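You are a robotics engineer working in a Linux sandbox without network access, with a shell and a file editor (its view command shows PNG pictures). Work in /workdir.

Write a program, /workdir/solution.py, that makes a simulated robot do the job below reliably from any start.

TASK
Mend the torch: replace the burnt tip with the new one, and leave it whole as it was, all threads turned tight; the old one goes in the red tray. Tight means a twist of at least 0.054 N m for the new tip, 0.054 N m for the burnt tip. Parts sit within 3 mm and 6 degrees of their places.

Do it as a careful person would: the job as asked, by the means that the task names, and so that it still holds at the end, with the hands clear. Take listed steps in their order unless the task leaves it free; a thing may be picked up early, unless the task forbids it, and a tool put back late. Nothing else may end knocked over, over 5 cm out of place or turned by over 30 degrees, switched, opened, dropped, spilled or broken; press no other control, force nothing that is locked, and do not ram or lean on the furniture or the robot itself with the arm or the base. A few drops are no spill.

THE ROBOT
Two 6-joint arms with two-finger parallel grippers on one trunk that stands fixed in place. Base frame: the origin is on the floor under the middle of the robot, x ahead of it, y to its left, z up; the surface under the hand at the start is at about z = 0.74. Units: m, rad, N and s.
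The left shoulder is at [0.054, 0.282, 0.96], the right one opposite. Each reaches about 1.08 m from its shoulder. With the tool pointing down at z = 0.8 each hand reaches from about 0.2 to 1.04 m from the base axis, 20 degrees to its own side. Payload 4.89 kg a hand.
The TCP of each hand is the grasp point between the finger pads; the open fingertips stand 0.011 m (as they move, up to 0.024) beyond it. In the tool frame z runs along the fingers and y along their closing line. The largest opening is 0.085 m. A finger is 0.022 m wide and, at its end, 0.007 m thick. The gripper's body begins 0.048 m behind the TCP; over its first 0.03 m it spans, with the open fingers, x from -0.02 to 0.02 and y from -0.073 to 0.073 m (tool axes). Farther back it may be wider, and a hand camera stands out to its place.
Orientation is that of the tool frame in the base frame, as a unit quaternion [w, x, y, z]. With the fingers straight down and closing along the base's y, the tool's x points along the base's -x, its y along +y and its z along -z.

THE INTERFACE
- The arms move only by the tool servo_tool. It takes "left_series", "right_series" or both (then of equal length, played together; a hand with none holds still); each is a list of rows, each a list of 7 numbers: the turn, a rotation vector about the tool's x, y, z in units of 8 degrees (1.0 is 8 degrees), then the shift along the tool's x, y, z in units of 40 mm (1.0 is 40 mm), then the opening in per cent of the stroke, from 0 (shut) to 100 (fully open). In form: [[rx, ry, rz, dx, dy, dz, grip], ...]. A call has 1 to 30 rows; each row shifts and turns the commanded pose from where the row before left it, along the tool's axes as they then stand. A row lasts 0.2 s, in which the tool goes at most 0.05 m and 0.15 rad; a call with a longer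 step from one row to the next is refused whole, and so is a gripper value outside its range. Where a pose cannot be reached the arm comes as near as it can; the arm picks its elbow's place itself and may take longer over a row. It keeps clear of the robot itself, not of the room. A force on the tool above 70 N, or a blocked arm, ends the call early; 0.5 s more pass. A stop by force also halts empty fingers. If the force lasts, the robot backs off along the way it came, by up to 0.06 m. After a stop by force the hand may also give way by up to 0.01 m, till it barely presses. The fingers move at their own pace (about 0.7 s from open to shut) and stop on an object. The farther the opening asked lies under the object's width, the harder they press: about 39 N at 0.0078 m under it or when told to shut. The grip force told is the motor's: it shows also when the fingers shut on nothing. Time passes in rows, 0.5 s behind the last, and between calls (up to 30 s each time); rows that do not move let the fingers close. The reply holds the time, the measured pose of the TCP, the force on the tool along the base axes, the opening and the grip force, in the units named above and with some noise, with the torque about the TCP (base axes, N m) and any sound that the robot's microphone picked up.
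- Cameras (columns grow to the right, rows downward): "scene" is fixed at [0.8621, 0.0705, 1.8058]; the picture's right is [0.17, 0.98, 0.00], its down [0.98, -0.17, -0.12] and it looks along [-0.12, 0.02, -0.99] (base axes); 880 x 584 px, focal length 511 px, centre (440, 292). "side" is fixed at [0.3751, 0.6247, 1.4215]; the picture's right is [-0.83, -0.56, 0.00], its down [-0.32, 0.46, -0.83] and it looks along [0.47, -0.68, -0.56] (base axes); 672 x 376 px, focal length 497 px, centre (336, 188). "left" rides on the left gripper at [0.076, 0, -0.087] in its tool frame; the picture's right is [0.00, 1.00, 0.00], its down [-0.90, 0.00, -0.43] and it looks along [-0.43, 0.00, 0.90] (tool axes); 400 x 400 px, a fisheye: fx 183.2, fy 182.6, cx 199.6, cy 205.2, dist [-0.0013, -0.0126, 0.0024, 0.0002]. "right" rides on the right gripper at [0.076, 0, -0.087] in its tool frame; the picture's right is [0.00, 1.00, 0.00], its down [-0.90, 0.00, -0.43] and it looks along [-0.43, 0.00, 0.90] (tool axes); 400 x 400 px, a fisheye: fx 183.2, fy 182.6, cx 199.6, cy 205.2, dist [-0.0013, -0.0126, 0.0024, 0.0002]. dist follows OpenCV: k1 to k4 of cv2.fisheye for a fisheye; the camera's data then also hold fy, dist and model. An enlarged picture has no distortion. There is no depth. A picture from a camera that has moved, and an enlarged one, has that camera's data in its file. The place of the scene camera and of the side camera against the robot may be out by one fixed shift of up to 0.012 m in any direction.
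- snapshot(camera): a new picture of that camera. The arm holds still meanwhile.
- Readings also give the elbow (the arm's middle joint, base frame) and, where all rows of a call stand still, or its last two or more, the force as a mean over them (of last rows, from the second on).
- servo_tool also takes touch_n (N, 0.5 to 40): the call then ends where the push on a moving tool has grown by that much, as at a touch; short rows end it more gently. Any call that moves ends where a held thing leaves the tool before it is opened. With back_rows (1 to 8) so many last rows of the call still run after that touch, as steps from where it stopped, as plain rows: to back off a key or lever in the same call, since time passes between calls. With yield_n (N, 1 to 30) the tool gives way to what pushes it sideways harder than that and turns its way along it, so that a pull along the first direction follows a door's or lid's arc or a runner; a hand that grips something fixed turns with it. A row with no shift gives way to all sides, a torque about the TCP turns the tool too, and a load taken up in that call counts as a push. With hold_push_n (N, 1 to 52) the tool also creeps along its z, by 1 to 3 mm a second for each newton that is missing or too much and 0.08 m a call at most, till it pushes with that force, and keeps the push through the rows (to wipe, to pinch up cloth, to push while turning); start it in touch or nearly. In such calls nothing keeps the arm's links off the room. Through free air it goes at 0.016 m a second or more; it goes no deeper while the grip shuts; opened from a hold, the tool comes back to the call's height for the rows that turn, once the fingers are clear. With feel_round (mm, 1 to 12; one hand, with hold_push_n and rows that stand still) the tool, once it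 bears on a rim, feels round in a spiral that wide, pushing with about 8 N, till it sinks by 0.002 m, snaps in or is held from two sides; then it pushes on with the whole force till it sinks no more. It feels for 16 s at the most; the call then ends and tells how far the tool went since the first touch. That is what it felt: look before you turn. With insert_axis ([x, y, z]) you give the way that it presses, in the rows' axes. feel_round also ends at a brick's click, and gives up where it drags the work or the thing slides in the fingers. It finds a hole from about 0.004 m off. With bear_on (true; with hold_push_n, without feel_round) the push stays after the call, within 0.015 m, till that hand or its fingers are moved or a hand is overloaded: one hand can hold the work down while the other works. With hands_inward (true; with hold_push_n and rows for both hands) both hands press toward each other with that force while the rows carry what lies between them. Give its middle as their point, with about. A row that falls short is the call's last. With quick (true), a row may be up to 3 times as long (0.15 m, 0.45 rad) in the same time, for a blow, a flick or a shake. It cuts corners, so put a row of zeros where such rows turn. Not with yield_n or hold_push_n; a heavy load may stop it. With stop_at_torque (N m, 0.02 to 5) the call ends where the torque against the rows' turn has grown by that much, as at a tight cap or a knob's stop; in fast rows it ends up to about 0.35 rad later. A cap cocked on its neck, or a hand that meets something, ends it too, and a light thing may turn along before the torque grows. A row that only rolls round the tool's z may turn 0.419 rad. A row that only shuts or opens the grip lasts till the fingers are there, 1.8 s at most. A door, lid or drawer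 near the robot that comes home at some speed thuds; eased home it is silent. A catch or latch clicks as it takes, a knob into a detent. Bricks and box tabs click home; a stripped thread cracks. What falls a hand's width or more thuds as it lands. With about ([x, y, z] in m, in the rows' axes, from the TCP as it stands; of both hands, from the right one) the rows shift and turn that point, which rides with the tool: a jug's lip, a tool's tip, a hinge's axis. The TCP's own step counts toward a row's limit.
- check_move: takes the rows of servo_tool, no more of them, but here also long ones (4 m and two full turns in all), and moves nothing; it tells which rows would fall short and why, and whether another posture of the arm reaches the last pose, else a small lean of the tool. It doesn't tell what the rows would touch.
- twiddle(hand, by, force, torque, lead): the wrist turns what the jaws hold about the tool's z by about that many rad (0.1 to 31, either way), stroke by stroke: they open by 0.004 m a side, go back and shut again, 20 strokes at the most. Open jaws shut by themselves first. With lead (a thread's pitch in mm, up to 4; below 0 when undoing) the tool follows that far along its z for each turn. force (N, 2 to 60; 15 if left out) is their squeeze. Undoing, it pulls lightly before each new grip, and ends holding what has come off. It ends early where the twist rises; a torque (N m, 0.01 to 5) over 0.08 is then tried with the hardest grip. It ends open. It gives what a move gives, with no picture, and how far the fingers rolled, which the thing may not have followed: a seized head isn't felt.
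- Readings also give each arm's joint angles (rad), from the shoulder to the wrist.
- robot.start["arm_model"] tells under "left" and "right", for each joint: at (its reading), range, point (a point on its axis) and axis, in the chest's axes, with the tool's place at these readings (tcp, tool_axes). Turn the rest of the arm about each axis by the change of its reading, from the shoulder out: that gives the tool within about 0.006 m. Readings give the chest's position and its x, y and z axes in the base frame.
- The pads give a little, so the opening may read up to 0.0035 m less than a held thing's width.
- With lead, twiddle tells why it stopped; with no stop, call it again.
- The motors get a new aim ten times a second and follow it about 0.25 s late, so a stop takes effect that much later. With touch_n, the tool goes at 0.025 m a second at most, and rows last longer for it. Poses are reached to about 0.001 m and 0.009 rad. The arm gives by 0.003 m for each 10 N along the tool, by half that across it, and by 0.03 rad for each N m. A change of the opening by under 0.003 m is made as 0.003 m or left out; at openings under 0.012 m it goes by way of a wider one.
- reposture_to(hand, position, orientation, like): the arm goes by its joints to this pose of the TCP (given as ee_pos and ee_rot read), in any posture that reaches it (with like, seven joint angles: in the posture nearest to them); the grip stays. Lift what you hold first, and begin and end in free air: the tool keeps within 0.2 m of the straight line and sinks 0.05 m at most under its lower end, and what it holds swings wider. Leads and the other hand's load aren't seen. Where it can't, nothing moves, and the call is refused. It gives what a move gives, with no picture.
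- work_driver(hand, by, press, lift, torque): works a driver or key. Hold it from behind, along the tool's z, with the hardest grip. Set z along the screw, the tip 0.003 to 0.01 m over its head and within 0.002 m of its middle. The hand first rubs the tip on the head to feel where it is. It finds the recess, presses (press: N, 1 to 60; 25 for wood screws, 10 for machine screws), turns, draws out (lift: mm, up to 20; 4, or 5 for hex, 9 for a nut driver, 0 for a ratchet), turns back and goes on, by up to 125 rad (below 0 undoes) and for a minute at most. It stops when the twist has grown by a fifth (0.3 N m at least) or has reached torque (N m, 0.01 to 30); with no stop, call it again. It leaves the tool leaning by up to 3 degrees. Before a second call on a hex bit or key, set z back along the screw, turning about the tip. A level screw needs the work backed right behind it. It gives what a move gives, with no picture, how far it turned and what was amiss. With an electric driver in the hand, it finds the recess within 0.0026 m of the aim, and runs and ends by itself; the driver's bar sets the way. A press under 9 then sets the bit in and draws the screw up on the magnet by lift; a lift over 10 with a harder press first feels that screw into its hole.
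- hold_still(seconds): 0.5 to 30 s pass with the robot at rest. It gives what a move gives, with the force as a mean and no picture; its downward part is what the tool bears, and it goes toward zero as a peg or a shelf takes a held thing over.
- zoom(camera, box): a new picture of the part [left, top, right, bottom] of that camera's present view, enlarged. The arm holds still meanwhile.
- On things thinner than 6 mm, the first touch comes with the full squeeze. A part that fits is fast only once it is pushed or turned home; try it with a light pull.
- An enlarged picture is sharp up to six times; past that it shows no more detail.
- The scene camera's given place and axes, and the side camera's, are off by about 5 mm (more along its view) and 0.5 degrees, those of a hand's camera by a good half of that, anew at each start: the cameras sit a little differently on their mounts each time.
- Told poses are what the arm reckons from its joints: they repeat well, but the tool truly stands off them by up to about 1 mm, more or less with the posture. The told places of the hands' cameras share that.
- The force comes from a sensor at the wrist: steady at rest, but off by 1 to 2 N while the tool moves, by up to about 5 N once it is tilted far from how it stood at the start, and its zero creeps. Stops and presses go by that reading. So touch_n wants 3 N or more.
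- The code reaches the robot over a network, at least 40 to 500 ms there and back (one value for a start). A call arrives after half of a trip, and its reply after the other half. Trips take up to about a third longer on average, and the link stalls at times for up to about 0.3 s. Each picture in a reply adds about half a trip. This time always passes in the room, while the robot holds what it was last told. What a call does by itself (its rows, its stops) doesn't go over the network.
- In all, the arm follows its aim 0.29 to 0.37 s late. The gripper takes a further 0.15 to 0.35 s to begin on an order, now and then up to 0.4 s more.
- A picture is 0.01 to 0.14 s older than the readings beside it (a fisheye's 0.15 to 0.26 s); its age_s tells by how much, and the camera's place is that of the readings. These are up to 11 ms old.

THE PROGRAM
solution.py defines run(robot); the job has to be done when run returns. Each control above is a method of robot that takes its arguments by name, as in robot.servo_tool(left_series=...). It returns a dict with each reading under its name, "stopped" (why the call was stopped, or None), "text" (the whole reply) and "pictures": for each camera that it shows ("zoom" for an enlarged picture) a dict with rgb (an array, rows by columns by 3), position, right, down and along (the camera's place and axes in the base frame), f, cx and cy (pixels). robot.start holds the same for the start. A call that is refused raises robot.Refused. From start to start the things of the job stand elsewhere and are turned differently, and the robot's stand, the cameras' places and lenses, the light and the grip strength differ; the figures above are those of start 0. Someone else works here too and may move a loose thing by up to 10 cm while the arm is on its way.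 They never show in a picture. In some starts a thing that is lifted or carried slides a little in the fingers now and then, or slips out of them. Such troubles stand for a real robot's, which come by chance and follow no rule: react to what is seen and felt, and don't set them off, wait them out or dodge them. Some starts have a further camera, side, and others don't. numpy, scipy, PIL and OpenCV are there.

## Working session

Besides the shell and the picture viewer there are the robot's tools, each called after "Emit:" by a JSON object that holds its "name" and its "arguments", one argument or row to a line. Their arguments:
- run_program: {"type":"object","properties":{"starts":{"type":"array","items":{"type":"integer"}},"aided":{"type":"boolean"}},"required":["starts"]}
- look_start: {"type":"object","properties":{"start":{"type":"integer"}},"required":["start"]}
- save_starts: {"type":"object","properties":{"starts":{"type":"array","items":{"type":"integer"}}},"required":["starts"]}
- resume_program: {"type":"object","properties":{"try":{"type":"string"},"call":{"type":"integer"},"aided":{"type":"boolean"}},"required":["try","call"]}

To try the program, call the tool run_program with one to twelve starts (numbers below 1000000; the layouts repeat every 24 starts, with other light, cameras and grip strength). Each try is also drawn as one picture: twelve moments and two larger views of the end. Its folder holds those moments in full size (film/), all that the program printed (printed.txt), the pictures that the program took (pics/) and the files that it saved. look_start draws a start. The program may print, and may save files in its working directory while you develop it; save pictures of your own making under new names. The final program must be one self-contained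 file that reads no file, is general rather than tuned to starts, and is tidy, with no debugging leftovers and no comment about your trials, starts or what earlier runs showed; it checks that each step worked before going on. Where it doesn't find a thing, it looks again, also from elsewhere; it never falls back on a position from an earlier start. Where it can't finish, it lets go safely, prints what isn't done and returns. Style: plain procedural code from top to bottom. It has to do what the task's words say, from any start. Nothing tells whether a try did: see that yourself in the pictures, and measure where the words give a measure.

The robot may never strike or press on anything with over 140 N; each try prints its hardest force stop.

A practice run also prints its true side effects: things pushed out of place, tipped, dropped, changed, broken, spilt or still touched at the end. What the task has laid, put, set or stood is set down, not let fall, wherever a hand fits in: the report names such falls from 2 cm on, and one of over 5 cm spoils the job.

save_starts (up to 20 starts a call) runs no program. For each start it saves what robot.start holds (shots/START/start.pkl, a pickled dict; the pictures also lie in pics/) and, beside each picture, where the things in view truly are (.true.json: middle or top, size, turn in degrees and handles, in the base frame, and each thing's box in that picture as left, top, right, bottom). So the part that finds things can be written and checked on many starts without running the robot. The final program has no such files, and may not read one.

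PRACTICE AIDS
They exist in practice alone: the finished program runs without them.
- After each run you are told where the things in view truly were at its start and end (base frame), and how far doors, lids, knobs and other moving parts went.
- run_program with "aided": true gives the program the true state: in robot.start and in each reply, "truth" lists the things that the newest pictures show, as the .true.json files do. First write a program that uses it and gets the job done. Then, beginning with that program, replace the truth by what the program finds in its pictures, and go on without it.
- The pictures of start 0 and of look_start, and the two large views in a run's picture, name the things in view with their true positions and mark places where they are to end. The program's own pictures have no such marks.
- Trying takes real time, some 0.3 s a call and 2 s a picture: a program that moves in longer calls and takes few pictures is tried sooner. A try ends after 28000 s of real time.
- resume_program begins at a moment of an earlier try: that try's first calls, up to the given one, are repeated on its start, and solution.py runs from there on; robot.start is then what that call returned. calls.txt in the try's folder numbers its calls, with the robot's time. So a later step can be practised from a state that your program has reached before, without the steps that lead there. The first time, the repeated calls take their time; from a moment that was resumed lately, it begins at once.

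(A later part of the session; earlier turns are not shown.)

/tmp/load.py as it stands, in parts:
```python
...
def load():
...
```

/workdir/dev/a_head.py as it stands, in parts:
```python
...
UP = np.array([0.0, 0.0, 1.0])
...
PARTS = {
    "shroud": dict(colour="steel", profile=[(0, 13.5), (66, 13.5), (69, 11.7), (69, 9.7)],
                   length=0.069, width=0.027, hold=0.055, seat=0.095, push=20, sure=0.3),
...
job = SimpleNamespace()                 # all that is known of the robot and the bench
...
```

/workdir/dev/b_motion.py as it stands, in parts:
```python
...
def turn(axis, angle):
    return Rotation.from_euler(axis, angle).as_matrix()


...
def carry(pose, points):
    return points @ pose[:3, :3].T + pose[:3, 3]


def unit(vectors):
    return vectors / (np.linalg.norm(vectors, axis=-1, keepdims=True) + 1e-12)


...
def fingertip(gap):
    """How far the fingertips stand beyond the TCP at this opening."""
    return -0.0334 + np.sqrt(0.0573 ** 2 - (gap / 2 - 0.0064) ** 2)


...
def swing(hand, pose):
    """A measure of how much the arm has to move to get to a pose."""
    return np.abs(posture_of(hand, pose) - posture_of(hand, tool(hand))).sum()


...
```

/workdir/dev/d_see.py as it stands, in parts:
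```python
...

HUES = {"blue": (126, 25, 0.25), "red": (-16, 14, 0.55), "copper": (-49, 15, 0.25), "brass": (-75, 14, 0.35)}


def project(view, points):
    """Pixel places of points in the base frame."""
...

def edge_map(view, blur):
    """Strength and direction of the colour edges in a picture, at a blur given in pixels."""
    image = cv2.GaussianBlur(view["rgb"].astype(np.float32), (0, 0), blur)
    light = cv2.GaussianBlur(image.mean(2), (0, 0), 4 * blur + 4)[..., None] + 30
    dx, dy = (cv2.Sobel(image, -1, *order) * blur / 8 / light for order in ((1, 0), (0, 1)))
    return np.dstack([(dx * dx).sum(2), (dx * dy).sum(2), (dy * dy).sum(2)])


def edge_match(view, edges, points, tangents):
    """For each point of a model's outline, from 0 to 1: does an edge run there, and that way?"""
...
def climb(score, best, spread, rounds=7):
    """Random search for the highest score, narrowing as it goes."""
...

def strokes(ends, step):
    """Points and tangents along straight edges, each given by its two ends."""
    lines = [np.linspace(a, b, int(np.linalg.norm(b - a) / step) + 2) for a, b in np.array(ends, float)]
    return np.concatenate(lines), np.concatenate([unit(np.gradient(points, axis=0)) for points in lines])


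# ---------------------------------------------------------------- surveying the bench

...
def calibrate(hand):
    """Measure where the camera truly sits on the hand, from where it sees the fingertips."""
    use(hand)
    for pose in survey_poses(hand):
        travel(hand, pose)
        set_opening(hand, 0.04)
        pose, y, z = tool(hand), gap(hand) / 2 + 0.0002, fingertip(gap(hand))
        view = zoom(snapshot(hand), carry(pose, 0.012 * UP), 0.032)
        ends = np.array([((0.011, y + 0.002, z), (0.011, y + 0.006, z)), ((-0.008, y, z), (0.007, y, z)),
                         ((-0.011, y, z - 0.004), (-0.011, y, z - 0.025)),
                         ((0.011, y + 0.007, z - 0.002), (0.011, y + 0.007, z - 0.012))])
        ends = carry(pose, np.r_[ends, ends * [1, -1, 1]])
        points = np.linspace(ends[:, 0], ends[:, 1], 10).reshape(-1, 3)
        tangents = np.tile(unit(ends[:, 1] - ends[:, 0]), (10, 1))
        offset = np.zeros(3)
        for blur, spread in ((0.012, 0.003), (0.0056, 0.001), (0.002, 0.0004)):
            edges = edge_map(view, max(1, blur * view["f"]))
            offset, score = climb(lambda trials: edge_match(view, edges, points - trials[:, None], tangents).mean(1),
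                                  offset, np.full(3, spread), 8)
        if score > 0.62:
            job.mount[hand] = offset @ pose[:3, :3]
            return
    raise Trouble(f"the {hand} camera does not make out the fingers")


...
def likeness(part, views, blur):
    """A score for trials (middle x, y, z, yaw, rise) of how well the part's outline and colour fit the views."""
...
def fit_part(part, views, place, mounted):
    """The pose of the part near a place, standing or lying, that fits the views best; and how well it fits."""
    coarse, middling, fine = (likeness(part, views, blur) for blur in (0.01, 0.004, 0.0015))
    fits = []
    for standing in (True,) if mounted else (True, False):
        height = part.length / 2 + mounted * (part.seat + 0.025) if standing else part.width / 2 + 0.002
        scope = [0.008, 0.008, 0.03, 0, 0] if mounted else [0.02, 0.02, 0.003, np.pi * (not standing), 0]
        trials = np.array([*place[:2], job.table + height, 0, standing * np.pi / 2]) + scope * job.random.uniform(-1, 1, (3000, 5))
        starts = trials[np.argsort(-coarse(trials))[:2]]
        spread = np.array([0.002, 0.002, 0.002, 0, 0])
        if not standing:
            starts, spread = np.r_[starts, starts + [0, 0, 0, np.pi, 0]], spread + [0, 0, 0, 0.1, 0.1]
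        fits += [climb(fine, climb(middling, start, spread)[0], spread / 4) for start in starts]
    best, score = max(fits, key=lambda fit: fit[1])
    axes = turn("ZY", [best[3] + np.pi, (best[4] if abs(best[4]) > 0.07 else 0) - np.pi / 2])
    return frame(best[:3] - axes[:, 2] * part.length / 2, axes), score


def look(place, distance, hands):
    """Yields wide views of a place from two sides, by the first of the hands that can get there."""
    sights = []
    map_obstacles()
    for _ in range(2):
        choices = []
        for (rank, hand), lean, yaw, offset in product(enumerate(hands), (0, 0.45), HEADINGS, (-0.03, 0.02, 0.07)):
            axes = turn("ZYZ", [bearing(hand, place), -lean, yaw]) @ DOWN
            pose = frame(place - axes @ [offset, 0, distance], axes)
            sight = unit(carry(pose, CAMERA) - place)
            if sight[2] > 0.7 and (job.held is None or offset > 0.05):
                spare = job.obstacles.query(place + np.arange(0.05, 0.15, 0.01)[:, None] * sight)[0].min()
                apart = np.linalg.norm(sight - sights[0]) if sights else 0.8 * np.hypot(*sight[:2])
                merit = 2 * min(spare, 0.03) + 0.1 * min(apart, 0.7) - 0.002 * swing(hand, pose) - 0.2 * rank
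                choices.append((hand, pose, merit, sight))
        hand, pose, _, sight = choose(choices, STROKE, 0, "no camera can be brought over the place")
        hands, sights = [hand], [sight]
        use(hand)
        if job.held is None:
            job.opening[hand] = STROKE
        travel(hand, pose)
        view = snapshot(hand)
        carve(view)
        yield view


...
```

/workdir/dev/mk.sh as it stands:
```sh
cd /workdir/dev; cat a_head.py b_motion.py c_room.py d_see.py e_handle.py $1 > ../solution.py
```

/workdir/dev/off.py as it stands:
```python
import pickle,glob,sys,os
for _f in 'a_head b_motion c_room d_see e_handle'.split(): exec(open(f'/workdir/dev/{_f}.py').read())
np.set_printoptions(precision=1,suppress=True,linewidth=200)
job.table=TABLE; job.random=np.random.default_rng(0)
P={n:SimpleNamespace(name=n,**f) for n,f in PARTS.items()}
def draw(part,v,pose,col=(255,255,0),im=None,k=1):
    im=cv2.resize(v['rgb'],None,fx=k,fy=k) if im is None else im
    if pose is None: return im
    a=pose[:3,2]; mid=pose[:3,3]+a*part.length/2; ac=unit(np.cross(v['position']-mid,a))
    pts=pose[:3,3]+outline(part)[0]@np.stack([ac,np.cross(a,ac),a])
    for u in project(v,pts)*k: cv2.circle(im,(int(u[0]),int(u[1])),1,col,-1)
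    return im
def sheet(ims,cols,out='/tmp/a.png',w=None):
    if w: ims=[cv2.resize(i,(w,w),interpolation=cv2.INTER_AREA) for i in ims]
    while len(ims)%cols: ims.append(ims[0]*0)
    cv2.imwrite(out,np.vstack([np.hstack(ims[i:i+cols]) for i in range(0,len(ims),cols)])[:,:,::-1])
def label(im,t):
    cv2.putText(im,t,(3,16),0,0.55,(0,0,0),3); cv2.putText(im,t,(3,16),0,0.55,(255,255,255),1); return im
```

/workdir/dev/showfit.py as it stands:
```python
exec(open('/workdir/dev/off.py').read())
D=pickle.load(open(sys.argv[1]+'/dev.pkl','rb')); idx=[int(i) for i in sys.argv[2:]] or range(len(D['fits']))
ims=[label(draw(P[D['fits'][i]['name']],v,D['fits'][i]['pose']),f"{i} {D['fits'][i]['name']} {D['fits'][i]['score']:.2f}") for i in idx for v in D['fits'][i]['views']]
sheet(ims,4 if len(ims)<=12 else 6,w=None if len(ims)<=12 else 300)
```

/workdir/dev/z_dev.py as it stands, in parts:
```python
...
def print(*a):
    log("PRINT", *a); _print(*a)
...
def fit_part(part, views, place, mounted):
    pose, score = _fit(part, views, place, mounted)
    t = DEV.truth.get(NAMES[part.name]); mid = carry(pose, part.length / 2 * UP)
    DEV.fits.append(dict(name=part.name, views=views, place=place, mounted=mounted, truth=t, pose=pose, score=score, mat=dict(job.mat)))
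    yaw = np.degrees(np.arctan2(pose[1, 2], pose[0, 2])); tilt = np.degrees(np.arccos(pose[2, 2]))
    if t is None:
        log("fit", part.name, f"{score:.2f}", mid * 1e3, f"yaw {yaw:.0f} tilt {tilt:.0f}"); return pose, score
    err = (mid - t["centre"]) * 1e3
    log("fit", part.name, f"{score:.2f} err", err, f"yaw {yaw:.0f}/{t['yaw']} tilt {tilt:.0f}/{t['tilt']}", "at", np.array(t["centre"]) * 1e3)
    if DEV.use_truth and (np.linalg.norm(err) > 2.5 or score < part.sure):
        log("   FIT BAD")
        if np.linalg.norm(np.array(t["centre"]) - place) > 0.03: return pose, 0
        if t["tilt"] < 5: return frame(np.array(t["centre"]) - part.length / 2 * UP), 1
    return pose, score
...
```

View /tmp/a.png

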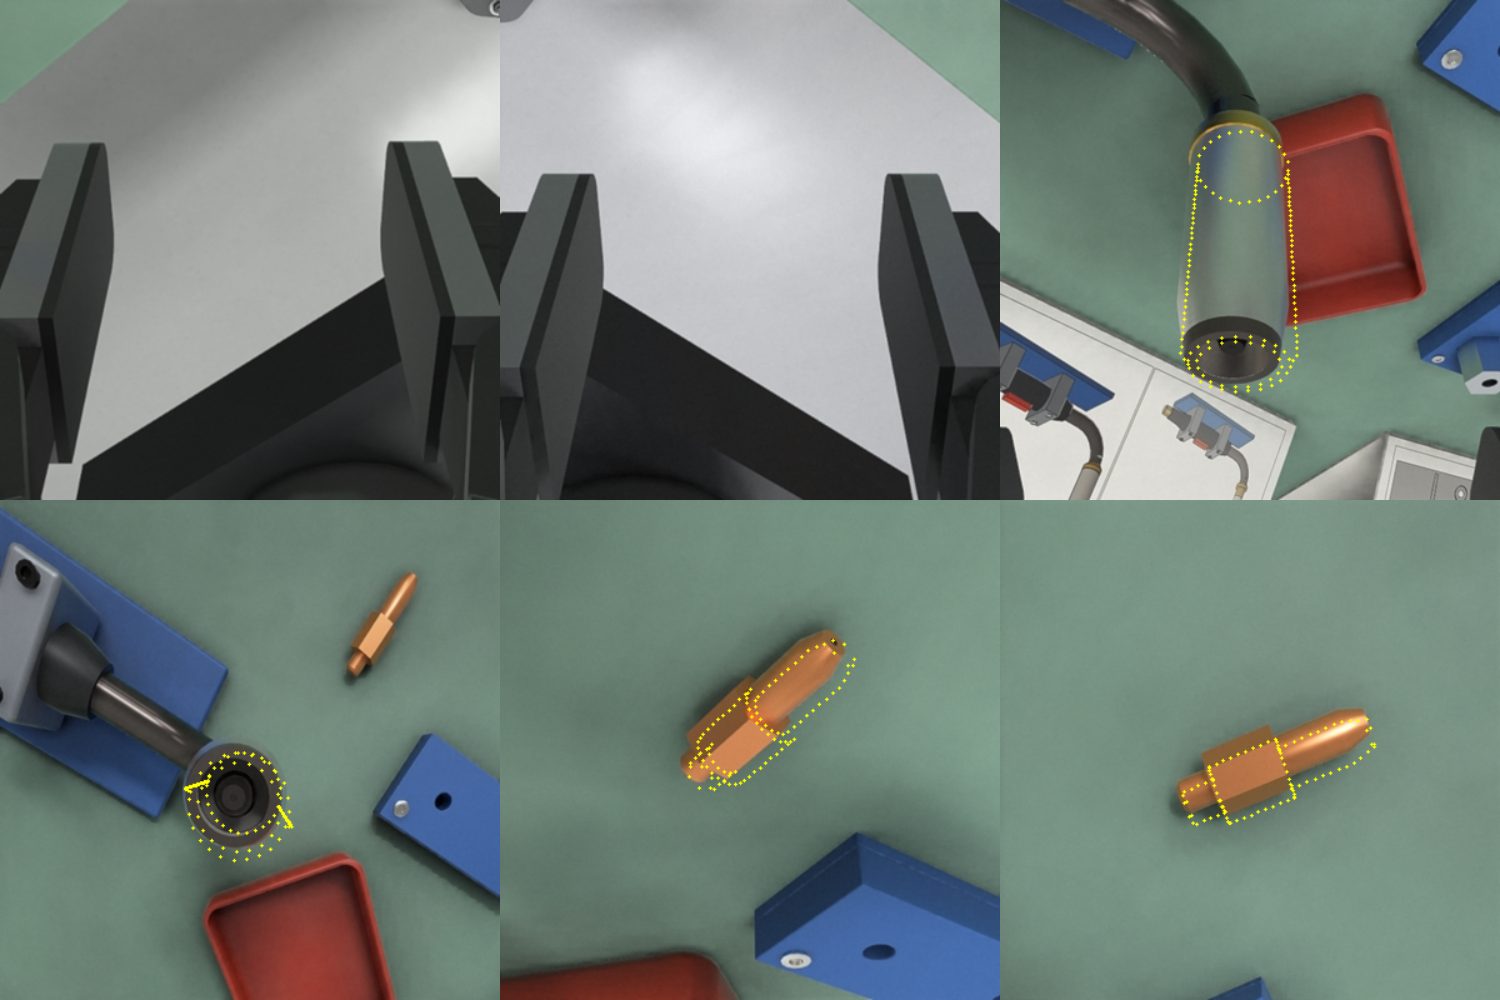

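```bash
cd /workdir; cat > /tmp/t3.py <<'E'
exec(open('/workdir/dev/off.py').read())
import json
d='/workdir/runs/015_start23'
ims=[]
for n in ('005','013'):
    v=json.load(open(f'{d}/pics/{n}_zoom.json')); print(v)
    v={k:np.array(x) if isinstance(x,list) else x for k,x in v.items()}
    v['rgb']=cv2.imread(f'{d}/pics/{n}_zoom.png')[:,:,::-1].copy()
E
python3 /tmp/t3.py; python3 - <<'E'
import pickle,numpy as np
np.set_printoptions(precision=4,suppress=True)
V=pickle.load(open('/workdir/runs/009_start23/views.pkl','rb'))
for v in V:
    if v['tag']=='fingers':
        R=v['tool'][:3,:3]; print(v['gap'],(v['position']-v['tool'][:3,3])@R,v['along']@R,v['f'],v['cx'],v['cy'])
E
python3 /tmp/cal.py | grep start23
```

```text
{'position': [0.4787, 0.1519, 1.1366], 'right': [-0.6362, -0.7715, 0.0005], 'down': [-0.6973, 0.5753, 0.4277], 'along': [-0.3302, 0.2717, -0.904], 'f': 702.2, 'cx': 196.5, 'cy': 30.9, 'age_s': 0.221}
{'position': [0.4786, -0.1518, 1.1373], 'right': [0.6408, -0.7678, 0.0018], 'down': [-0.6946, -0.5787, 0.4273], 'along': [-0.3271, -0.275, -0.9041], 'f': 703.1, 'cx': 203.4, 'cy': 32.8, 'age_s': 0.17}
0.0853 [ 0.0768 -0.0007 -0.0865] [-0.4309 -0.0003  0.9024] 298.1 196.6 72.1
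0.0405 [ 0.0767 -0.0007 -0.0864] [-0.4309 -0.0003  0.9024] 703.9 195.1 28.8
0.0853 [ 0.0756  0.0008 -0.0866] [-0.4278  0.0004  0.9039] 296.5 203.7 74.6
0.0405 [ 0.0756  0.0006 -0.0866] [-0.4277  0.0004  0.9039] 701.4 205.2 33.2
009_start23 g0.0853 [3.61 1.08 7.38] 0.71 [7.26 0.58] 0.75| g0.0405 [4.31 1.2  6.14] 0.80 [7.19 0.25] 0.85|  ring [ 0.41 -0.69 -1.35] 9.78 0.51
```

```bash
cd /workdir; python3 - <<'E'
s=open('dev/d_see.py').read()
a=s.index('def strokes('); b=s.index('# ---------------------------------------------------------------- surveying')
s=s[:a]+'''def search(scores, centre, scope, spread):
    """The best fit within scope of a centre: the best of many trials on the blurred score, followed through the sharper."""
    fits = []
    for _ in range(4):
        trials = np.array(centre) + np.array(scope) * job.random.uniform(-1, 1, (1000, len(scope)))
        best = climb(scores[1], trials[np.argmax(scores[0](trials))], np.array(spread))[0]
        fits.append(climb(scores[2], best, np.array(spread) / 4))
    return max(fits, key=lambda fit: fit[1])


def strokes(ends, step):
    """Points and tangents along straight edges, each given by its two ends."""
    lines = [np.linspace(a, b, int(np.linalg.norm(b - a) / step) + 2) for a, b in np.array(ends, float)]
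    return np.concatenate(lines), np.concatenate([unit(np.gradient(points, axis=0)) for points in lines])


'''+s[b:]
open('dev/d_see.py','w').write(s)
E
cat > /tmp/t4.py <<'E'
exec(open('/workdir/dev/off.py').read())
V=[v for f in sorted(glob.glob('/workdir/runs/009*/views.pkl')) for v in pickle.load(open(f,'rb')) if v['tag']=='fingers' and v['gap']<.05]
def model(g,G):
    y,z=g/2+G[0],fingertip(g); r,t,L=G[1:4]
    ends=np.array([((.011,y+r,z),(.011,y+t-.001,z)),((-.008,y,z),(.007,y,z)),((-.011,y,z-.004),(-.011,y,z-.025)),((.011,y+t,z-.002),(.011,y+t,z-.012)),
       ((.011,y+r,z-.002),(.011,y+r,z-.035)),((.011,y+r,z-L),(.011,y+t-.001,z-L))])
    ends=np.r_[ends,ends*[1,-1,1]]
    return np.linspace(ends[:,0],ends[:,1],10).reshape(-1,3),np.tile(unit(ends[:,1]-ends[:,0]),(10,1))
def cal(v,G):
    p,t=model(v['gap'],G); R=v['tool'][:3,:3]; p=carry(v['tool'],p); t=t@R.T
    sc=[(lambda X,E=edge_map(v,max(1,b*v['f'])):edge_match(v,E,p-X[:,None],t).mean(1)) for b in (.012,.005,.0015)]
    o,s=search(sc,np.zeros(3),[.012]*3,[.0015]*3); return o@R,s
G=np.array([.0002,.0018,.007,.0375])
if __name__=='__main__':
  ims=[];GG=[]
  for v in V:
    r=[cal(v,G) for k in range(3)]; d=r[0][0]
    E=edge_map(v,1.0); R=v['tool'][:3,:3]
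    def sc(X):
        out=[]
        for x in X:
            p,t=model(v['gap'],[G[0],x[0],x[1],x[2]]); out.append(edge_match(v,E,(carry(v['tool'],p-d))[None],t@R.T).mean())
        return np.array(out)
    g,s2=climb(sc,G[1:],np.array([.0003,.0003,.0007]),4); GG.append(g)
    print([ (x[0]*1e3) for x in r],[round(float(x[1]),2) for x in r],g*1e3,round(s2,2))
    im=v['rgb'].copy()
    for u in project(v,carry(v['tool'],model(v['gap'],G)[0]-d)): cv2.circle(im,(int(u[0]),int(u[1])),1,(255,255,0),-1)
    ims.append(im)
  print(np.median(GG,0)*1e4); sheet(ims[:8],4)
E
python3 /tmp/t4.py
```

```text
[array([ 4.6, -1.3, -0.4]), array([ 4.6, -1.3, -0.3]), array([ 4.5, -1.3, -0.4])] [0.69, 0.69, 0.69] [ 1.9  6.9 38.7] 0.7
[array([ 2.3,  1.4, -1. ]), array([ 2.2,  1.4, -1. ]), array([ 2.2,  1.4, -1. ])] [0.71, 0.71, 0.71] [ 2.   7.  34.8] 0.78
[array([0.7, 0.5, 1.3]), array([0.7, 0.5, 1.4]), array([0.7, 0.5, 1.3])] [0.66, 0.66, 0.66] [ 1.9  7.  38.6] 0.68
[array([ 4.6, -0.8, -7.8]), array([ 4.6, -0.8, -7.8]), array([ 4.6, -0.8, -7.7])] [0.72, 0.72, 0.72] [ 2.   7.  35.6] 0.79
[array([0.8, 1.5, 3.1]), array([0.8, 1.5, 3.2]), array([0.8, 1.6, 3.1])] [0.6, 0.6, 0.6] [ 1.8  7.  38.4] 0.62
[array([ 4.7,  0.1, -5.3]), array([ 4.7,  0.1, -5.3]), array([ 4.7,  0.1, -5.3])] [0.61, 0.61, 0.61] [ 1.8  6.9 37.5] 0.61
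[array([ 2.9, -2.7, -3.9]), array([ 3. , -2.7, -4. ]), array([ 2.9, -2.7, -3.9])] [0.66, 0.66, 0.66] [ 1.8  7.  38.7] 0.67
[array([ 3.6, -1.9, -1.1]), array([ 3.6, -2. , -1.2]), array([ 3.6, -1.9, -1.1])] [0.68, 0.68, 0.68] [ 1.9  7.  35.1] 0.74
[array([ 0.2,  0.1, -0.2]), array([0.6, 0.2, 2.1]), array([ 0.2,  0.1, -0.3])] [0.63, 0.67, 0.63] [ 1.8  6.9 37.6] 0.63
[array([1.4, 1.7, 0.6]), array([1.4, 1.7, 0.6]), array([1.4, 1.7, 0.6])] [0.69, 0.69, 0.69] [ 1.9  7.  34.5] 0.77
[array([ 3.5,  0.8, -1.7]), array([ 3.5,  0.8, -1.7]), array([ 3.5,  0.8, -1.7])] [0.66, 0.66, 0.66] [ 1.8  7.  38.9] 0.67
[array([ 3.9, -0.8, -4.4]), array([ 3.9, -0.8, -4.4]), array([ 3.4, -0.8, -6.5])] [0.7, 0.7, 0.64] [ 2.   7.  34.9] 0.78
[array([ 2.7,  2.5, -6.3]), array([ 2.7,  2.5, -6.3]), array([ 2.7,  2.5, -6.3])] [0.67, 0.67, 0.67] [ 1.9  7.  34.7] 0.76
[array([  4.9,   1.8, -10.8]), array([  4.9,   1.8, -10.8]), array([  4.9,   1.8, -10.8])] [0.65, 0.65, 0.65] [ 1.8  6.9 37.5] 0.65
[array([1.7, 0.5, 1.7]), array([1.7, 0.5, 1.7]), array([ 1.3,  0.5, -0.4])] [0.66, 0.66, 0.62] [ 2.   7.  34.9] 0.75
[array([4.1, 1.2, 6.3]), array([4.2, 1.2, 6.3]), array([4.2, 1.2, 6.3])] [0.7, 0.7, 0.7] [ 1.9  7.  36.8] 0.71
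[array([-0.6, -2.1, -0.6]), array([-0.6, -2.1, -0.6]), array([-0.6, -2.1, -0.5])] [0.65, 0.65, 0.65] [ 2.   7.  34.9] 0.73
[array([ 6.6, -2.3, -2.9]), array([ 6.6, -2.3, -2.9]), array([ 6.6, -2.3, -2.9])] [0.69, 0.69, 0.69] [ 1.9  7.  34.7] 0.78
[array([ 0. , -0.2, -5.5]), array([ 0.3, -0.2, -3. ]), array([ 0.1, -0.2, -5.5])] [0.61, 0.64, 0.61] [ 2.   6.9 37.5] 0.62
[array([ 1. , -6.2, -0.4]), array([ 1. , -6.2, -0.5]), array([ 1. , -6.2, -0.4])] [0.59, 0.59, 0.59] [ 2.   7.  34.5] 0.64
[array([ 2.1,  0.3, -1.9]), array([ 2.1,  0.3, -1.9]), array([2.3, 0.3, 0. ])] [0.65, 0.65, 0.68] [ 2.   7.  37.3] 0.67
[array([-1.4,  1. ,  4.4]), array([-1.4,  1. ,  4.4]), array([-1.4,  1. ,  4.4])] [0.67, 0.67, 0.67] [ 2.   6.9 37.5] 0.67
[array([-0.3,  1.1,  6.4]), array([-0.3,  1.1,  6.4]), array([-0.3,  1.1,  6.4])] [0.66, 0.66, 0.66] [ 1.9  7.1 38.6] 0.68
[array([-1.5, -0.1,  3.7]), array([-1.5, -0.1,  3.7]), array([-1.5, -0.1,  3.7])] [0.68, 0.68, 0.68] [ 1.9  7.  36.7] 0.68
[ 19.2  70.  370.6]
```

View /tmp/a.png

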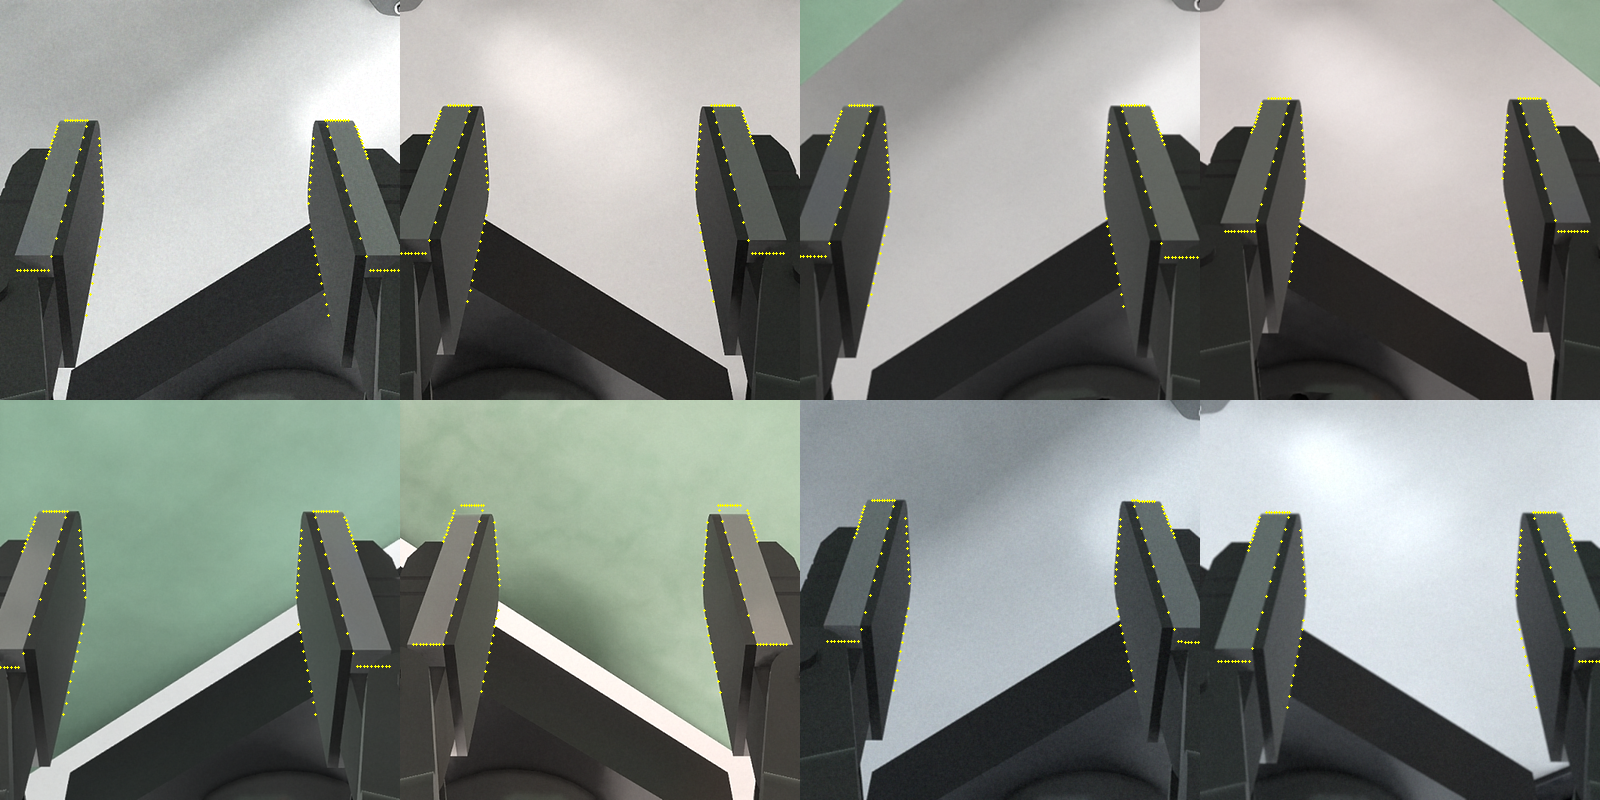

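```bash
cd /workdir; sed -i 's/G=np.array(\[.0002,.0018,.007,.0375\])/G=np.array([.0002,.002,.007,.0348])/' /tmp/t4.py; python3 /tmp/t4.py | sed 's/array//g'
```

```text
[([ 4.6, -1.3, -0.5]), ([ 4.6, -1.3, -0.5]), ([ 4.6, -1.3, -0.5])] [0.78, 0.78, 0.78] [ 2.   7.  34.8] 0.78
[([ 2.3,  1.4, -1.1]), ([ 2.3,  1.4, -1.1]), ([ 2.3,  1.4, -1.1])] [0.79, 0.79, 0.79] [ 2.   7.  34.8] 0.79
[([0.9, 0.5, 0.8]), ([0.9, 0.5, 0.8]), ([0.9, 0.5, 0.8])] [0.75, 0.75, 0.75] [ 2.1  7.  34.7] 0.75
[([ 4.7, -0.9, -7.1]), ([ 4.7, -0.9, -7.1]), ([ 4.7, -0.9, -7.1])] [0.79, 0.79, 0.79] [ 2.   7.1 34.8] 0.79
[([1. , 1.5, 2.6]), ([1. , 1.5, 2.6]), ([1. , 1.5, 2.6])] [0.69, 0.69, 0.69] [ 2.   7.  34.6] 0.69
[([ 5.3,  0.1, -3.3]), ([ 5.3,  0.1, -3.3]), ([ 5.3,  0.1, -3.3])] [0.73, 0.73, 0.73] [ 2.   7.1 34.8] 0.73
[([ 3.1, -2.7, -4.4]), ([ 3.1, -2.7, -4.4]), ([ 3.1, -2.7, -4.4])] [0.75, 0.75, 0.75] [ 2.   7.1 34.8] 0.75
[([ 3.7, -1.9, -1. ]), ([ 3.7, -1.9, -1. ]), ([ 3.7, -1.9, -1. ])] [0.75, 0.75, 0.75] [ 2.   7.1 34.8] 0.75
[([0.8, 0.2, 1.9]), ([0.7, 0.2, 1.9]), ([0.8, 0.2, 1.9])] [0.77, 0.77, 0.77] [ 2.   7.  34.8] 0.77
[([1.6, 1.7, 0.2]), ([1.6, 1.7, 0.2]), ([1.6, 1.7, 0.2])] [0.76, 0.76, 0.76] [ 2.   7.1 34.7] 0.76
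[([ 3.6,  0.8, -1.8]), ([ 3.6,  0.8, -1.8]), ([ 3.6,  0.8, -1.8])] [0.75, 0.75, 0.75] [ 1.9  7.  34.7] 0.75
[([ 4. , -0.8, -4.5]), ([ 4. , -0.8, -4.5]), ([ 4. , -0.8, -4.4])] [0.79, 0.79, 0.79] [ 2.   7.1 34.8] 0.79
[([ 2.8,  2.6, -6.6]), ([ 2.9,  2.6, -6.6]), ([ 2.9,  2.6, -6.6])] [0.76, 0.76, 0.76] [ 1.9  7.1 34.8] 0.76
[([ 5.3,  1.7, -8.5]), ([ 5.4,  1.7, -8.5]), ([ 5.3,  1.7, -8.5])] [0.79, 0.79, 0.79] [ 2.   7.1 34.8] 0.79
[([1.8, 0.5, 1.7]), ([1.8, 0.5, 1.7]), ([1.8, 0.5, 1.7])] [0.75, 0.75, 0.75] [ 2.   7.  34.8] 0.74
[([4.4, 1.2, 6.5]), ([4.3, 1.2, 6.5]), ([4.3, 1.2, 6.5])] [0.73, 0.73, 0.73] [ 2.  7. 35.] 0.73
[([-0.6, -2.1, -0.6]), ([-0.6, -2.1, -0.5]), ([-0.6, -2.1, -0.5])] [0.73, 0.73, 0.73] [ 2.   7.1 34.9] 0.73
[([ 6.7, -2.3, -3.1]), ([ 6.8, -2.3, -3.2]), ([ 6.8, -2.3, -3.2])] [0.79, 0.79, 0.79] [ 1.9  7.  34.7] 0.78
[([ 0.4, -0.2, -3.1]), ([ 0.3, -0.2, -3.1]), ([ 0.3, -0.2, -3.1])] [0.74, 0.74, 0.74] [ 2.   7.1 34.8] 0.73
[([ 1.1, -6.2, -0.7]), ([ 1.1, -6.2, -0.7]), ([ 1.1, -6.2, -0.7])] [0.64, 0.64, 0.64] [ 2.   7.1 34.7] 0.64
[([2.3, 0.2, 0.4]), ([2.3, 0.2, 0.4]), ([2.2, 0.2, 0.4])] [0.77, 0.77, 0.77] [ 2.   7.1 34.8] 0.76
[([-1.2,  1. ,  4. ]), ([-1.2,  1. ,  4. ]), ([-1.2,  1. ,  4. ])] [0.73, 0.73, 0.73] [ 1.9  7.  34.9] 0.73
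[([-0.2,  1.1,  6.3]), ([-0.2,  1.1,  6.3]), ([-0.2,  1.1,  6.3])] [0.74, 0.74, 0.74] [ 2.   7.  34.8] 0.73
[([-1.3, -0.1,  3.2]), ([-1.3, -0.1,  3.2]), ([-1.3, -0.1,  3.2])] [0.75, 0.75, 0.75] [ 2.   7.  34.6] 0.75
[ 19.9  70.6 348. ]
```

```bash
cd /workdir; python3 - <<'E'
s=open('dev/d_see.py').read()
a=s.index('        ends = np.array([((0.011, y + 0.002'); b=s.index('        if score > 0.62')
s=s[:a]+'''        ends = np.array([((0.011, y + 0.002, z), (0.011, y + 0.006, z)), ((-0.008, y, z), (0.007, y, z)),
                         ((-0.011, y, z - 0.004), (-0.011, y, z - 0.025)),
                         ((0.011, y + 0.007, z - 0.002), (0.011, y + 0.007, z - 0.012)),
                         ((0.011, y + 0.002, z - 0.002), (0.011, y + 0.002, z - 0.034)),
                         ((0.011, y + 0.002, z - 0.0348), (0.011, y + 0.006, z - 0.0348))])
        ends = carry(pose, np.r_[ends, ends * [1, -1, 1]])
        points = np.linspace(ends[:, 0], ends[:, 1], 10).reshape(-1, 3)
        tangents = np.tile(unit(ends[:, 1] - ends[:, 0]), (10, 1))
        scores = [lambda trials, edges=edge_map(view, blur): edge_match(view, edges, points - trials[:, None], tangents).mean(1)
                  for blur in BLURS]
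        offset, score = search(scores, [0, 0, 0], [0.012] * 3, [0.0015] * 3)
'''+s[b:].replace('score > 0.62','score > 0.6')
s=s.replace('''at a blur given in pixels."""
''','''at a blur given as an angle."""
    blur = max(1, blur * view["f"])
''')
s=s.replace('edge_map(view, max(1, blur * view["f"]))','edge_map(view, blur)')
s=s.replace('''"brass": (-75, 14, 0.35)}
''','''"brass": (-75, 14, 0.35)}
BLURS = (0.011, 0.0045, 0.0015)
''')
a=s.index('    coarse, middling, fine = '); b=s.index('    axes = turn("ZY", [best[3]')
s=s[:a]+'''    scores, (x, y, _) = [likeness(part, views, blur) for blur in BLURS], place
    height, scope = (part.seat + 0.025, [0.008, 0.008, 0.03]) if mounted else (0.002, [0.02, 0.02, 0.003])
    fits = [search(scores, [x, y, job.table + height + part.length / 2, 0, np.pi / 2], [*scope, 0, 0], [0.002] * 3 + [0, 0])]
    for yaw in () if mounted else (0, np.pi):
        fits.append(search(scores, [x, y, job.table + height + part.width / 2, yaw, 0], [*scope, np.pi / 2, 0], [0.002] * 3 + [0.1, 0.1]))
    best, score = max(fits, key=lambda fit: fit[1])
'''+s[b:]
s=s.replace('''                apart = np.linalg.norm(sight - sights[0]) if sights else 0.8 * np.hypot(*sight[:2])
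                merit = 2 * min(spare, 0.03) + 0.1 * min(apart, 0.7) - 0.002 * swing(hand, pose) - 0.2 * rank
''','''                apart = min(1, np.linalg.norm(sight - first)) + min(0.5, np.hypot(*sight[:2]))
                merit = 2 * min(spare, 0.03) + 0.06 * apart - 0.002 * swing(hand, pose) - 0.2 * rank - 0.02 * lean
''')
s=s.replace('    sights = []\n','    first = -UP\n').replace('hands, sights = [hand], [sight]','hands, first = [hand], sight')
open('dev/d_see.py','w').write(s)
s=open('dev/a_head.py').read()
s=s.replace('(66, 13.5), (69, 11.7)','(58, 13.5), (69, 11.7)')
open('dev/a_head.py','w').write(s)
s=open('dev/z_dev.py').read()
s=s.replace('mat=dict(job.mat)))\n    yaw','mat=dict(job.mat), mount=dict(job.mount)))\n    yaw')
open('dev/z_dev.py','w').write(s)
E
sh dev/mk.sh z_dev.py
```

```text
(no output)
```

Emit:
{"name": "run_program", "arguments": {
  "starts": [23],
  "aided": true
}}

```text
start 23: the program ran to its end; ended at 868 s after 288 calls; force stops 0; side effects: none; picture: runs/016_start23/film.png
truly, at the start (base frame, m): new tip middle [0.644, -0.007, 0.746], turned 176.0 degrees; torch shroud middle [0.735, -0.03, 0.87], turned -90.0 degrees; burnt tip middle [0.735, -0.03, 0.879], turned -90.0 degrees; red tray top [0.806, 0.056, 0.744], turned 50.0 degrees; round bush middle [0.725, 0.21, 0.759], turned -90.0 degrees
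truly, at the end (base frame, m): gas diffuser middle [0.735, -0.03, 0.87], turned -107.0 degrees; new tip middle [0.735, -0.03, 0.879], turned 90.0 degrees; torch shroud middle [0.735, -0.03, 0.87], turned -90.0 degrees; burnt tip middle [0.792, 0.064, 0.75], turned -122.0 degrees; red tray top [0.806, 0.056, 0.744], turned 50.0 degrees
Trying again: the new tip can't be reached
```

```bash
cd /workdir; d=$(ls -d runs/* | tail -1); cat $d/log.txt | cut -c1-200
```

```text
    26 survey 0
   107 fit shroud 0.76 err [ 2.  -0.3 -4.7] yaw -0/-90.0 tilt 0/0 at [735. -30. 870.]
   107    FIT BAD
   121 fit new tip 0.92 err [-0.3 -1.2 -3.3] yaw 176/176.0 tilt 90/90 at [644.  -7. 746.]
   121    FIT BAD
   121 take new tip
   121 PRINT Trying again: the new tip can't be reached
   139 fit new tip 0.92 err [ 0.2 -1.  -2.7] yaw 176/176.0 tilt 90/90 at [644.  -7. 746.]
   139    FIT BAD
   139 take new tip
   159    held right new tip gap 0.014 off(tool) [-1.9  0.2 -1.9] tilt 90/90 tcp [636.3  -7.7 804.1]
   159 put_aside new tip
   167    held right new tip gap 0.014 off(tool) [-1.4 -0.6 -1.9] tilt 0/1 tcp [599.4  -7.5 810.3]
   177    held right new tip gap 0.014 off(tool) [-2.   0.2 -2. ] tilt 0/1 tcp [600.2  -8.1 769.8]
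   197 fit new tip 0.72 err [ 0.2 -2.  -5. ] yaw -0/89.0 tilt 0/0 at [600. -27. 762.]
   197    FIT BAD
   210 fit shroud 0.82 err [-0.6 -1.6 -2.7] yaw -0/-90.0 tilt 0/0 at [735. -30. 870.]
   210    FIT BAD
   210 take shroud
   236    held right shroud gap 0.0267 off(tool) [0.2 0.2 0.9] tilt 0/0 tcp [735.2 -30.3 970.2]
   236 put_aside shroud
   242    held right shroud gap 0.0267 off(tool) [ 0.3 -0.5  0.2] tilt 0/0 tcp [ 569.5 -150.   835.5]
   248    held right shroud gap 0.0267 off(tool) [-0.  -0.1  0.1] tilt 0/0 tcp [ 570.  -150.5  795.4]
   266 fit shroud 0.44 err [  8.4 -18.6   0.8] yaw -64/-90.0 tilt 127/0 at [ 570. -150.  774.]
   266    FIT BAD
   280 fit diffuser 1.00 err [ 0.9 -3.4  0.6] yaw -0/-90.0 tilt 0/0 at [735. -30. 870.]
   280    FIT BAD
   280 take diffuser
   301    held right diffuser gap 0.0197 off(tool) [ 0.   0.3 -0.6] tilt 0/0 tcp [735.3 -30.5 964.9]
   301 put_aside diffuser
   307    held right diffuser gap 0.0192 off(tool) [-0.1  0.2 -0.7] tilt 0/0 tcp [569.3  90.3 811.8]
   315    held right diffuser gap 0.0192 off(tool) [ 0.2 -0.2 -0.8] tilt 0/0 tcp [569.8  89.6 770.7]
   332 fit diffuser 0.72 err [ 0.3 -3.2  0.6] yaw 180/-107.0 tilt 0/0 at [570.  90. 757.]
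   332    FIT BAD
   346 fit burnt tip 0.73 err [ 0.6 -1.7 -1.6] yaw -0/-90.0 tilt 0/0 at [735. -30. 879.]
   346 discard burnt tip
   358 take burnt tip
   489    stop: twiddle it has come off its thread and is still held z 0.9004 gap 0.014
   493    held right burnt tip gap 0.014 off(tool) [-0.5  0.3 -2. ] tilt 1/0 tcp [735.  -29.7 980.2]
   511    held right burnt tip gap 0.0124 off(tool) [-1.4  0.3 -2.1] tilt 29/28 tcp [804.2  60.5 816.2]
   518    held right burnt tip gap 0.0124 off(tool) [-0.9 -0.4 -1.9] tilt 29/28 tcp [804.4  60.2 775.1]
   534 fit burnt tip 0.90 err [ 1.9 -1.5 -3.3] yaw 146/-122.0 tilt 90/90 at [792.  64. 750.]
   534    FIT BAD
   548 fit new tip 0.81 err [ 2.1  0.6 -1.1] yaw -0/89.0 tilt 0/0 at [600. -27. 762.]
   548 install new tip
   548 take new tip
   570    held right new tip gap 0.0124 off(tool) [-2.   0.3 -0.3] tilt 0/0 tcp [602.  -26.7 854.4]
   575    held right new tip gap 0.0124 off(tool) [-1.6 -0.3  1.1] tilt 0/0 tcp [734.5 -29.3 976.9]
   586    held right new tip gap 0.0124 off(tool) [-2.6 -0.2  1.1] tilt 0/0 tcp [735.5 -30.2 900.9]
   593    stop: servo_tool stopped in row 5 (right hand): it sank and bears again, or is held from two sides; the commanded pose is now the measured one z 0.898 gap 0.0124
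   695    stop: twiddle the twist at the wrist rose to the torque asked for z 0.8943 gap 0.0192
   712 fit new tip 0.82 err [ 0.4 -1.8 -1.1] yaw -0/90.0 tilt 0/0 at [735. -30. 879.]
   725 fit diffuser 0.76 err [ 0.6 -2.9  0.3] yaw -0/-107.0 tilt 0/0 at [570.  90. 757.]
   725    FIT BAD
   725 install diffuser
   725 take diffuser
   743    held right diffuser gap 0.0192 off(tool) [ 0.1 -0.3  0.3] tilt 0/0 tcp [569.6  89.8 852.5]
   748    held right diffuser gap 0.0192 off(tool) [ 0.1  0.1 -0.2] tilt 0/0 tcp [735.  -29.2 965. ]
   760    held right diffuser gap 0.0192 off(tool) [ 0.3 -0.3  0.1] tilt 0/1 tcp [734.8 -30.1 885.3]
   766    stop: servo_tool stopped in row 5 (right hand): it sank and bears again, or is held from two sides; the commanded pose is now the measured one z 0.8852 gap 0.0192
   783 fit diffuser 0.98 err [-2.  -1.9 -0.1] yaw -0/-107.0 tilt 0/0 at [735. -30. 870.]
   783    FIT BAD
   796 fit shroud 0.43 err [-1.5 -1.1 -1.5] yaw 180/-90.0 tilt 0/0 at [ 570. -150.  774.]
   796 install shroud
   796 take shroud
   819    held right shroud gap 0.0267 off(tool) [-1.2  0.2 -2.3] tilt 0/0 tcp [ 567.7 -151.2  873.1]
   824    held right shroud gap 0.0267 off(tool) [-1.1  0.1 -2.1] tilt 0/0 tcp [735.9 -30.1 969.3]
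   831    held right shroud gap 0.0267 off(tool) [-1.1 -0.2 -1.7] tilt 0/1 tcp [734.9 -29.8 939.7]
   840    stop: servo_tool stopped in row 5 (right hand): it sank and bears again, or is held from two sides; the commanded pose is now the measured one z 0.8876 gap 0.0267
   857 fit shroud 0.88 err [-0.1 -0.7 -4.2] yaw -0/-90.0 tilt 0/1 at [735. -30. 870.]
   857    FIT BAD
   868 end cpu 48
```

```bash
cd /workdir; cat > /tmp/t5.py <<'E'
exec(open('/workdir/dev/off.py').read())
np.set_printoptions(precision=2)
D=pickle.load(open(sys.argv[1]+'/dev.pkl','rb'))
rows=[]
for f in D['fits']:
    t=f['truth']; part=P[f['name']]; job.mat=f['mat']
    if t['tilt']>5 and f['name']!='new tip': continue
    C=np.array(t['centre']); yaw=np.radians(t['yaw']); rise=np.pi/2 if t['tilt']<5 else 0
    for v in f['views']:
        S=[likeness(part,[v],b) for b in BLURS]; Rc=np.array([v['right'],v['down'],v['along']])
        d=C-v['position']; s=unit(d); e1=unit(np.cross(v['down'],s)); e2=np.cross(s,e1)
        w=lambda sc:(lambda X:sc(np.c_[C+X[:,:1]*e1+X[:,1:2]*e2+X[:,2:3]*s,np.full(len(X),yaw),np.full(len(X),rise)]))
        o,sc=search([w(x) for x in S],[0,0,0],[.005,.005,0],[.001,.001,.002])
        c=Rc@d; print(f['name'],v['hand'],'dist',round(np.linalg.norm(d),3),'ang',np.degrees(np.arctan2(c[:2],c[2])),'off',o*1e3,round(sc,2))
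print({k:v*1e3 for k,v in f['mount'].items()})
E
python3 /tmp/t5.py runs/016_start23; cat runs/016_start23/pics/000_right.json;  cat runs/016_start23/pics/000_left.json; python3 dev/showfit.py runs/016_start23
```

```text
shroud right dist 0.165 ang [-0.63 -4.24] off [-1.16 -2.53  2.81] 0.79
shroud right dist 0.189 ang [0.55 9.83] off [-0.78 -4.    3.95] 0.75
new tip right dist 0.19 ang [1.25 7.6 ] off [-2.11 -1.51  4.76] 0.94
new tip right dist 0.194 ang [-3.65  8.89] off [-0.45 -0.94 -0.37] 1.04
new tip right dist 0.187 ang [-0.75 10.13] off [-0.27 -0.75 -1.22] 1.02
new tip right dist 0.189 ang [-0.3  10.57] off [-1.66 -1.87  1.03] 0.98
new tip right dist 0.193 ang [ 0.08 10.74] off [-1.46 -1.78 -1.63] 0.88
new tip right dist 0.188 ang [-0.57  9.  ] off [-0.41 -1.23 -0.64] 0.87
shroud right dist 0.19 ang [-0.52  9.79] off [-0.68 -2.61  0.08] 0.95
shroud right dist 0.167 ang [-0.28 -4.19] off [-1.26 -2.39  2.94] 0.8
shroud right dist 0.192 ang [-0.44  9.88] off [-0.41 -0.07  8.15] 0.4
shroud right dist 0.191 ang [-0.48  9.45] off [-1.1   0.59  7.69] 0.45
diffuser right dist 0.192 ang [-0.72 10.52] off [-1.18 -1.29  0.55] 1.07
diffuser right dist 0.189 ang [-0.55  9.21] off [-1.08 -2.33  0.59] 1.2
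diffuser right dist 0.191 ang [-0.19 10.29] off [-1.28 -1.86  1.29] 0.92
diffuser right dist 0.189 ang [-0.27 10.  ] off [-0.86 -1.05  2.  ] 0.81
burnt tip right dist 0.19 ang [-0.45 10.35] off [-0.45 -0.73 -1.51] 0.72
burnt tip right dist 0.189 ang [-0.64  9.42] off [-1.53 -1.84 -0.24] 1.02
new tip right dist 0.19 ang [-0.3  10.05] off [-1.25 -1.4  -3.84] 0.91
new tip right dist 0.191 ang [-0.47  9.95] off [-0.52 -2.18 -1.03] 0.97
new tip right dist 0.193 ang [-0.44  9.54] off [-1.39 -1.49 -2.24] 0.91
new tip right dist 0.192 ang [-0.39  9.37] off [ -0.78  -1.01 -11.35] 1.04
diffuser right dist 0.19 ang [-0.74  9.95] off [-0.78 -1.1   2.18] 0.78
diffuser right dist 0.19 ang [-0.2  10.07] off [-1.45 -1.95  1.92] 1.04
diffuser right dist 0.19 ang [-0.09 10.1 ] off [-1.88 -1.72  0.88] 1.15
diffuser right dist 0.19 ang [-0.81  9.46] off [-0.6  -1.34  1.66] 1.01
shroud right dist 0.189 ang [-0.68 10.15] off [-0.83  0.73 10.87] 0.45
shroud right dist 0.166 ang [-0.24 -4.49] off [-0.41  0.94 13.25] 0.47
shroud right dist 0.165 ang [-0.05 -3.57] off [-1.45 -1.69  1.57] 0.87
shroud right dist 0.188 ang [-0.39 10.11] off [-0.18 -2.55  0.27] 0.93
{'left': array([1.87, 0.36, 1.88]), 'right': array([3.88, 1.46, 6.6 ])}
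{"position": [0.4366, -0.2268, 1.1907], "right": [0.0005, 1.0, 0.0016], "down": [0.9017, -0.001, 0.4324], "along": [0.4324, 0.0013, -0.9017], "f": 183.2, "cx": 199.6, "cy": 205.2, "fy": 182.6, "dist": [-0.0013, -0.0126, 0.0024, 0.0002], "model": "fisheye", "age_s": 0.174}{"position": [0.4488, 0.1972, 1.2198], "right": [0.0006, 1.0, 0.0008], "down": [0.9018, -0.0009, 0.432], "along": [0.432, 0.0005, -0.9018], "f": 183.2, "cx": 199.6, "cy": 205.2, "fy": 182.6, "dist": [-0.0013, -0.0126, 0.0024, 0.0002], "model": "fisheye", "age_s": 0.207}
```

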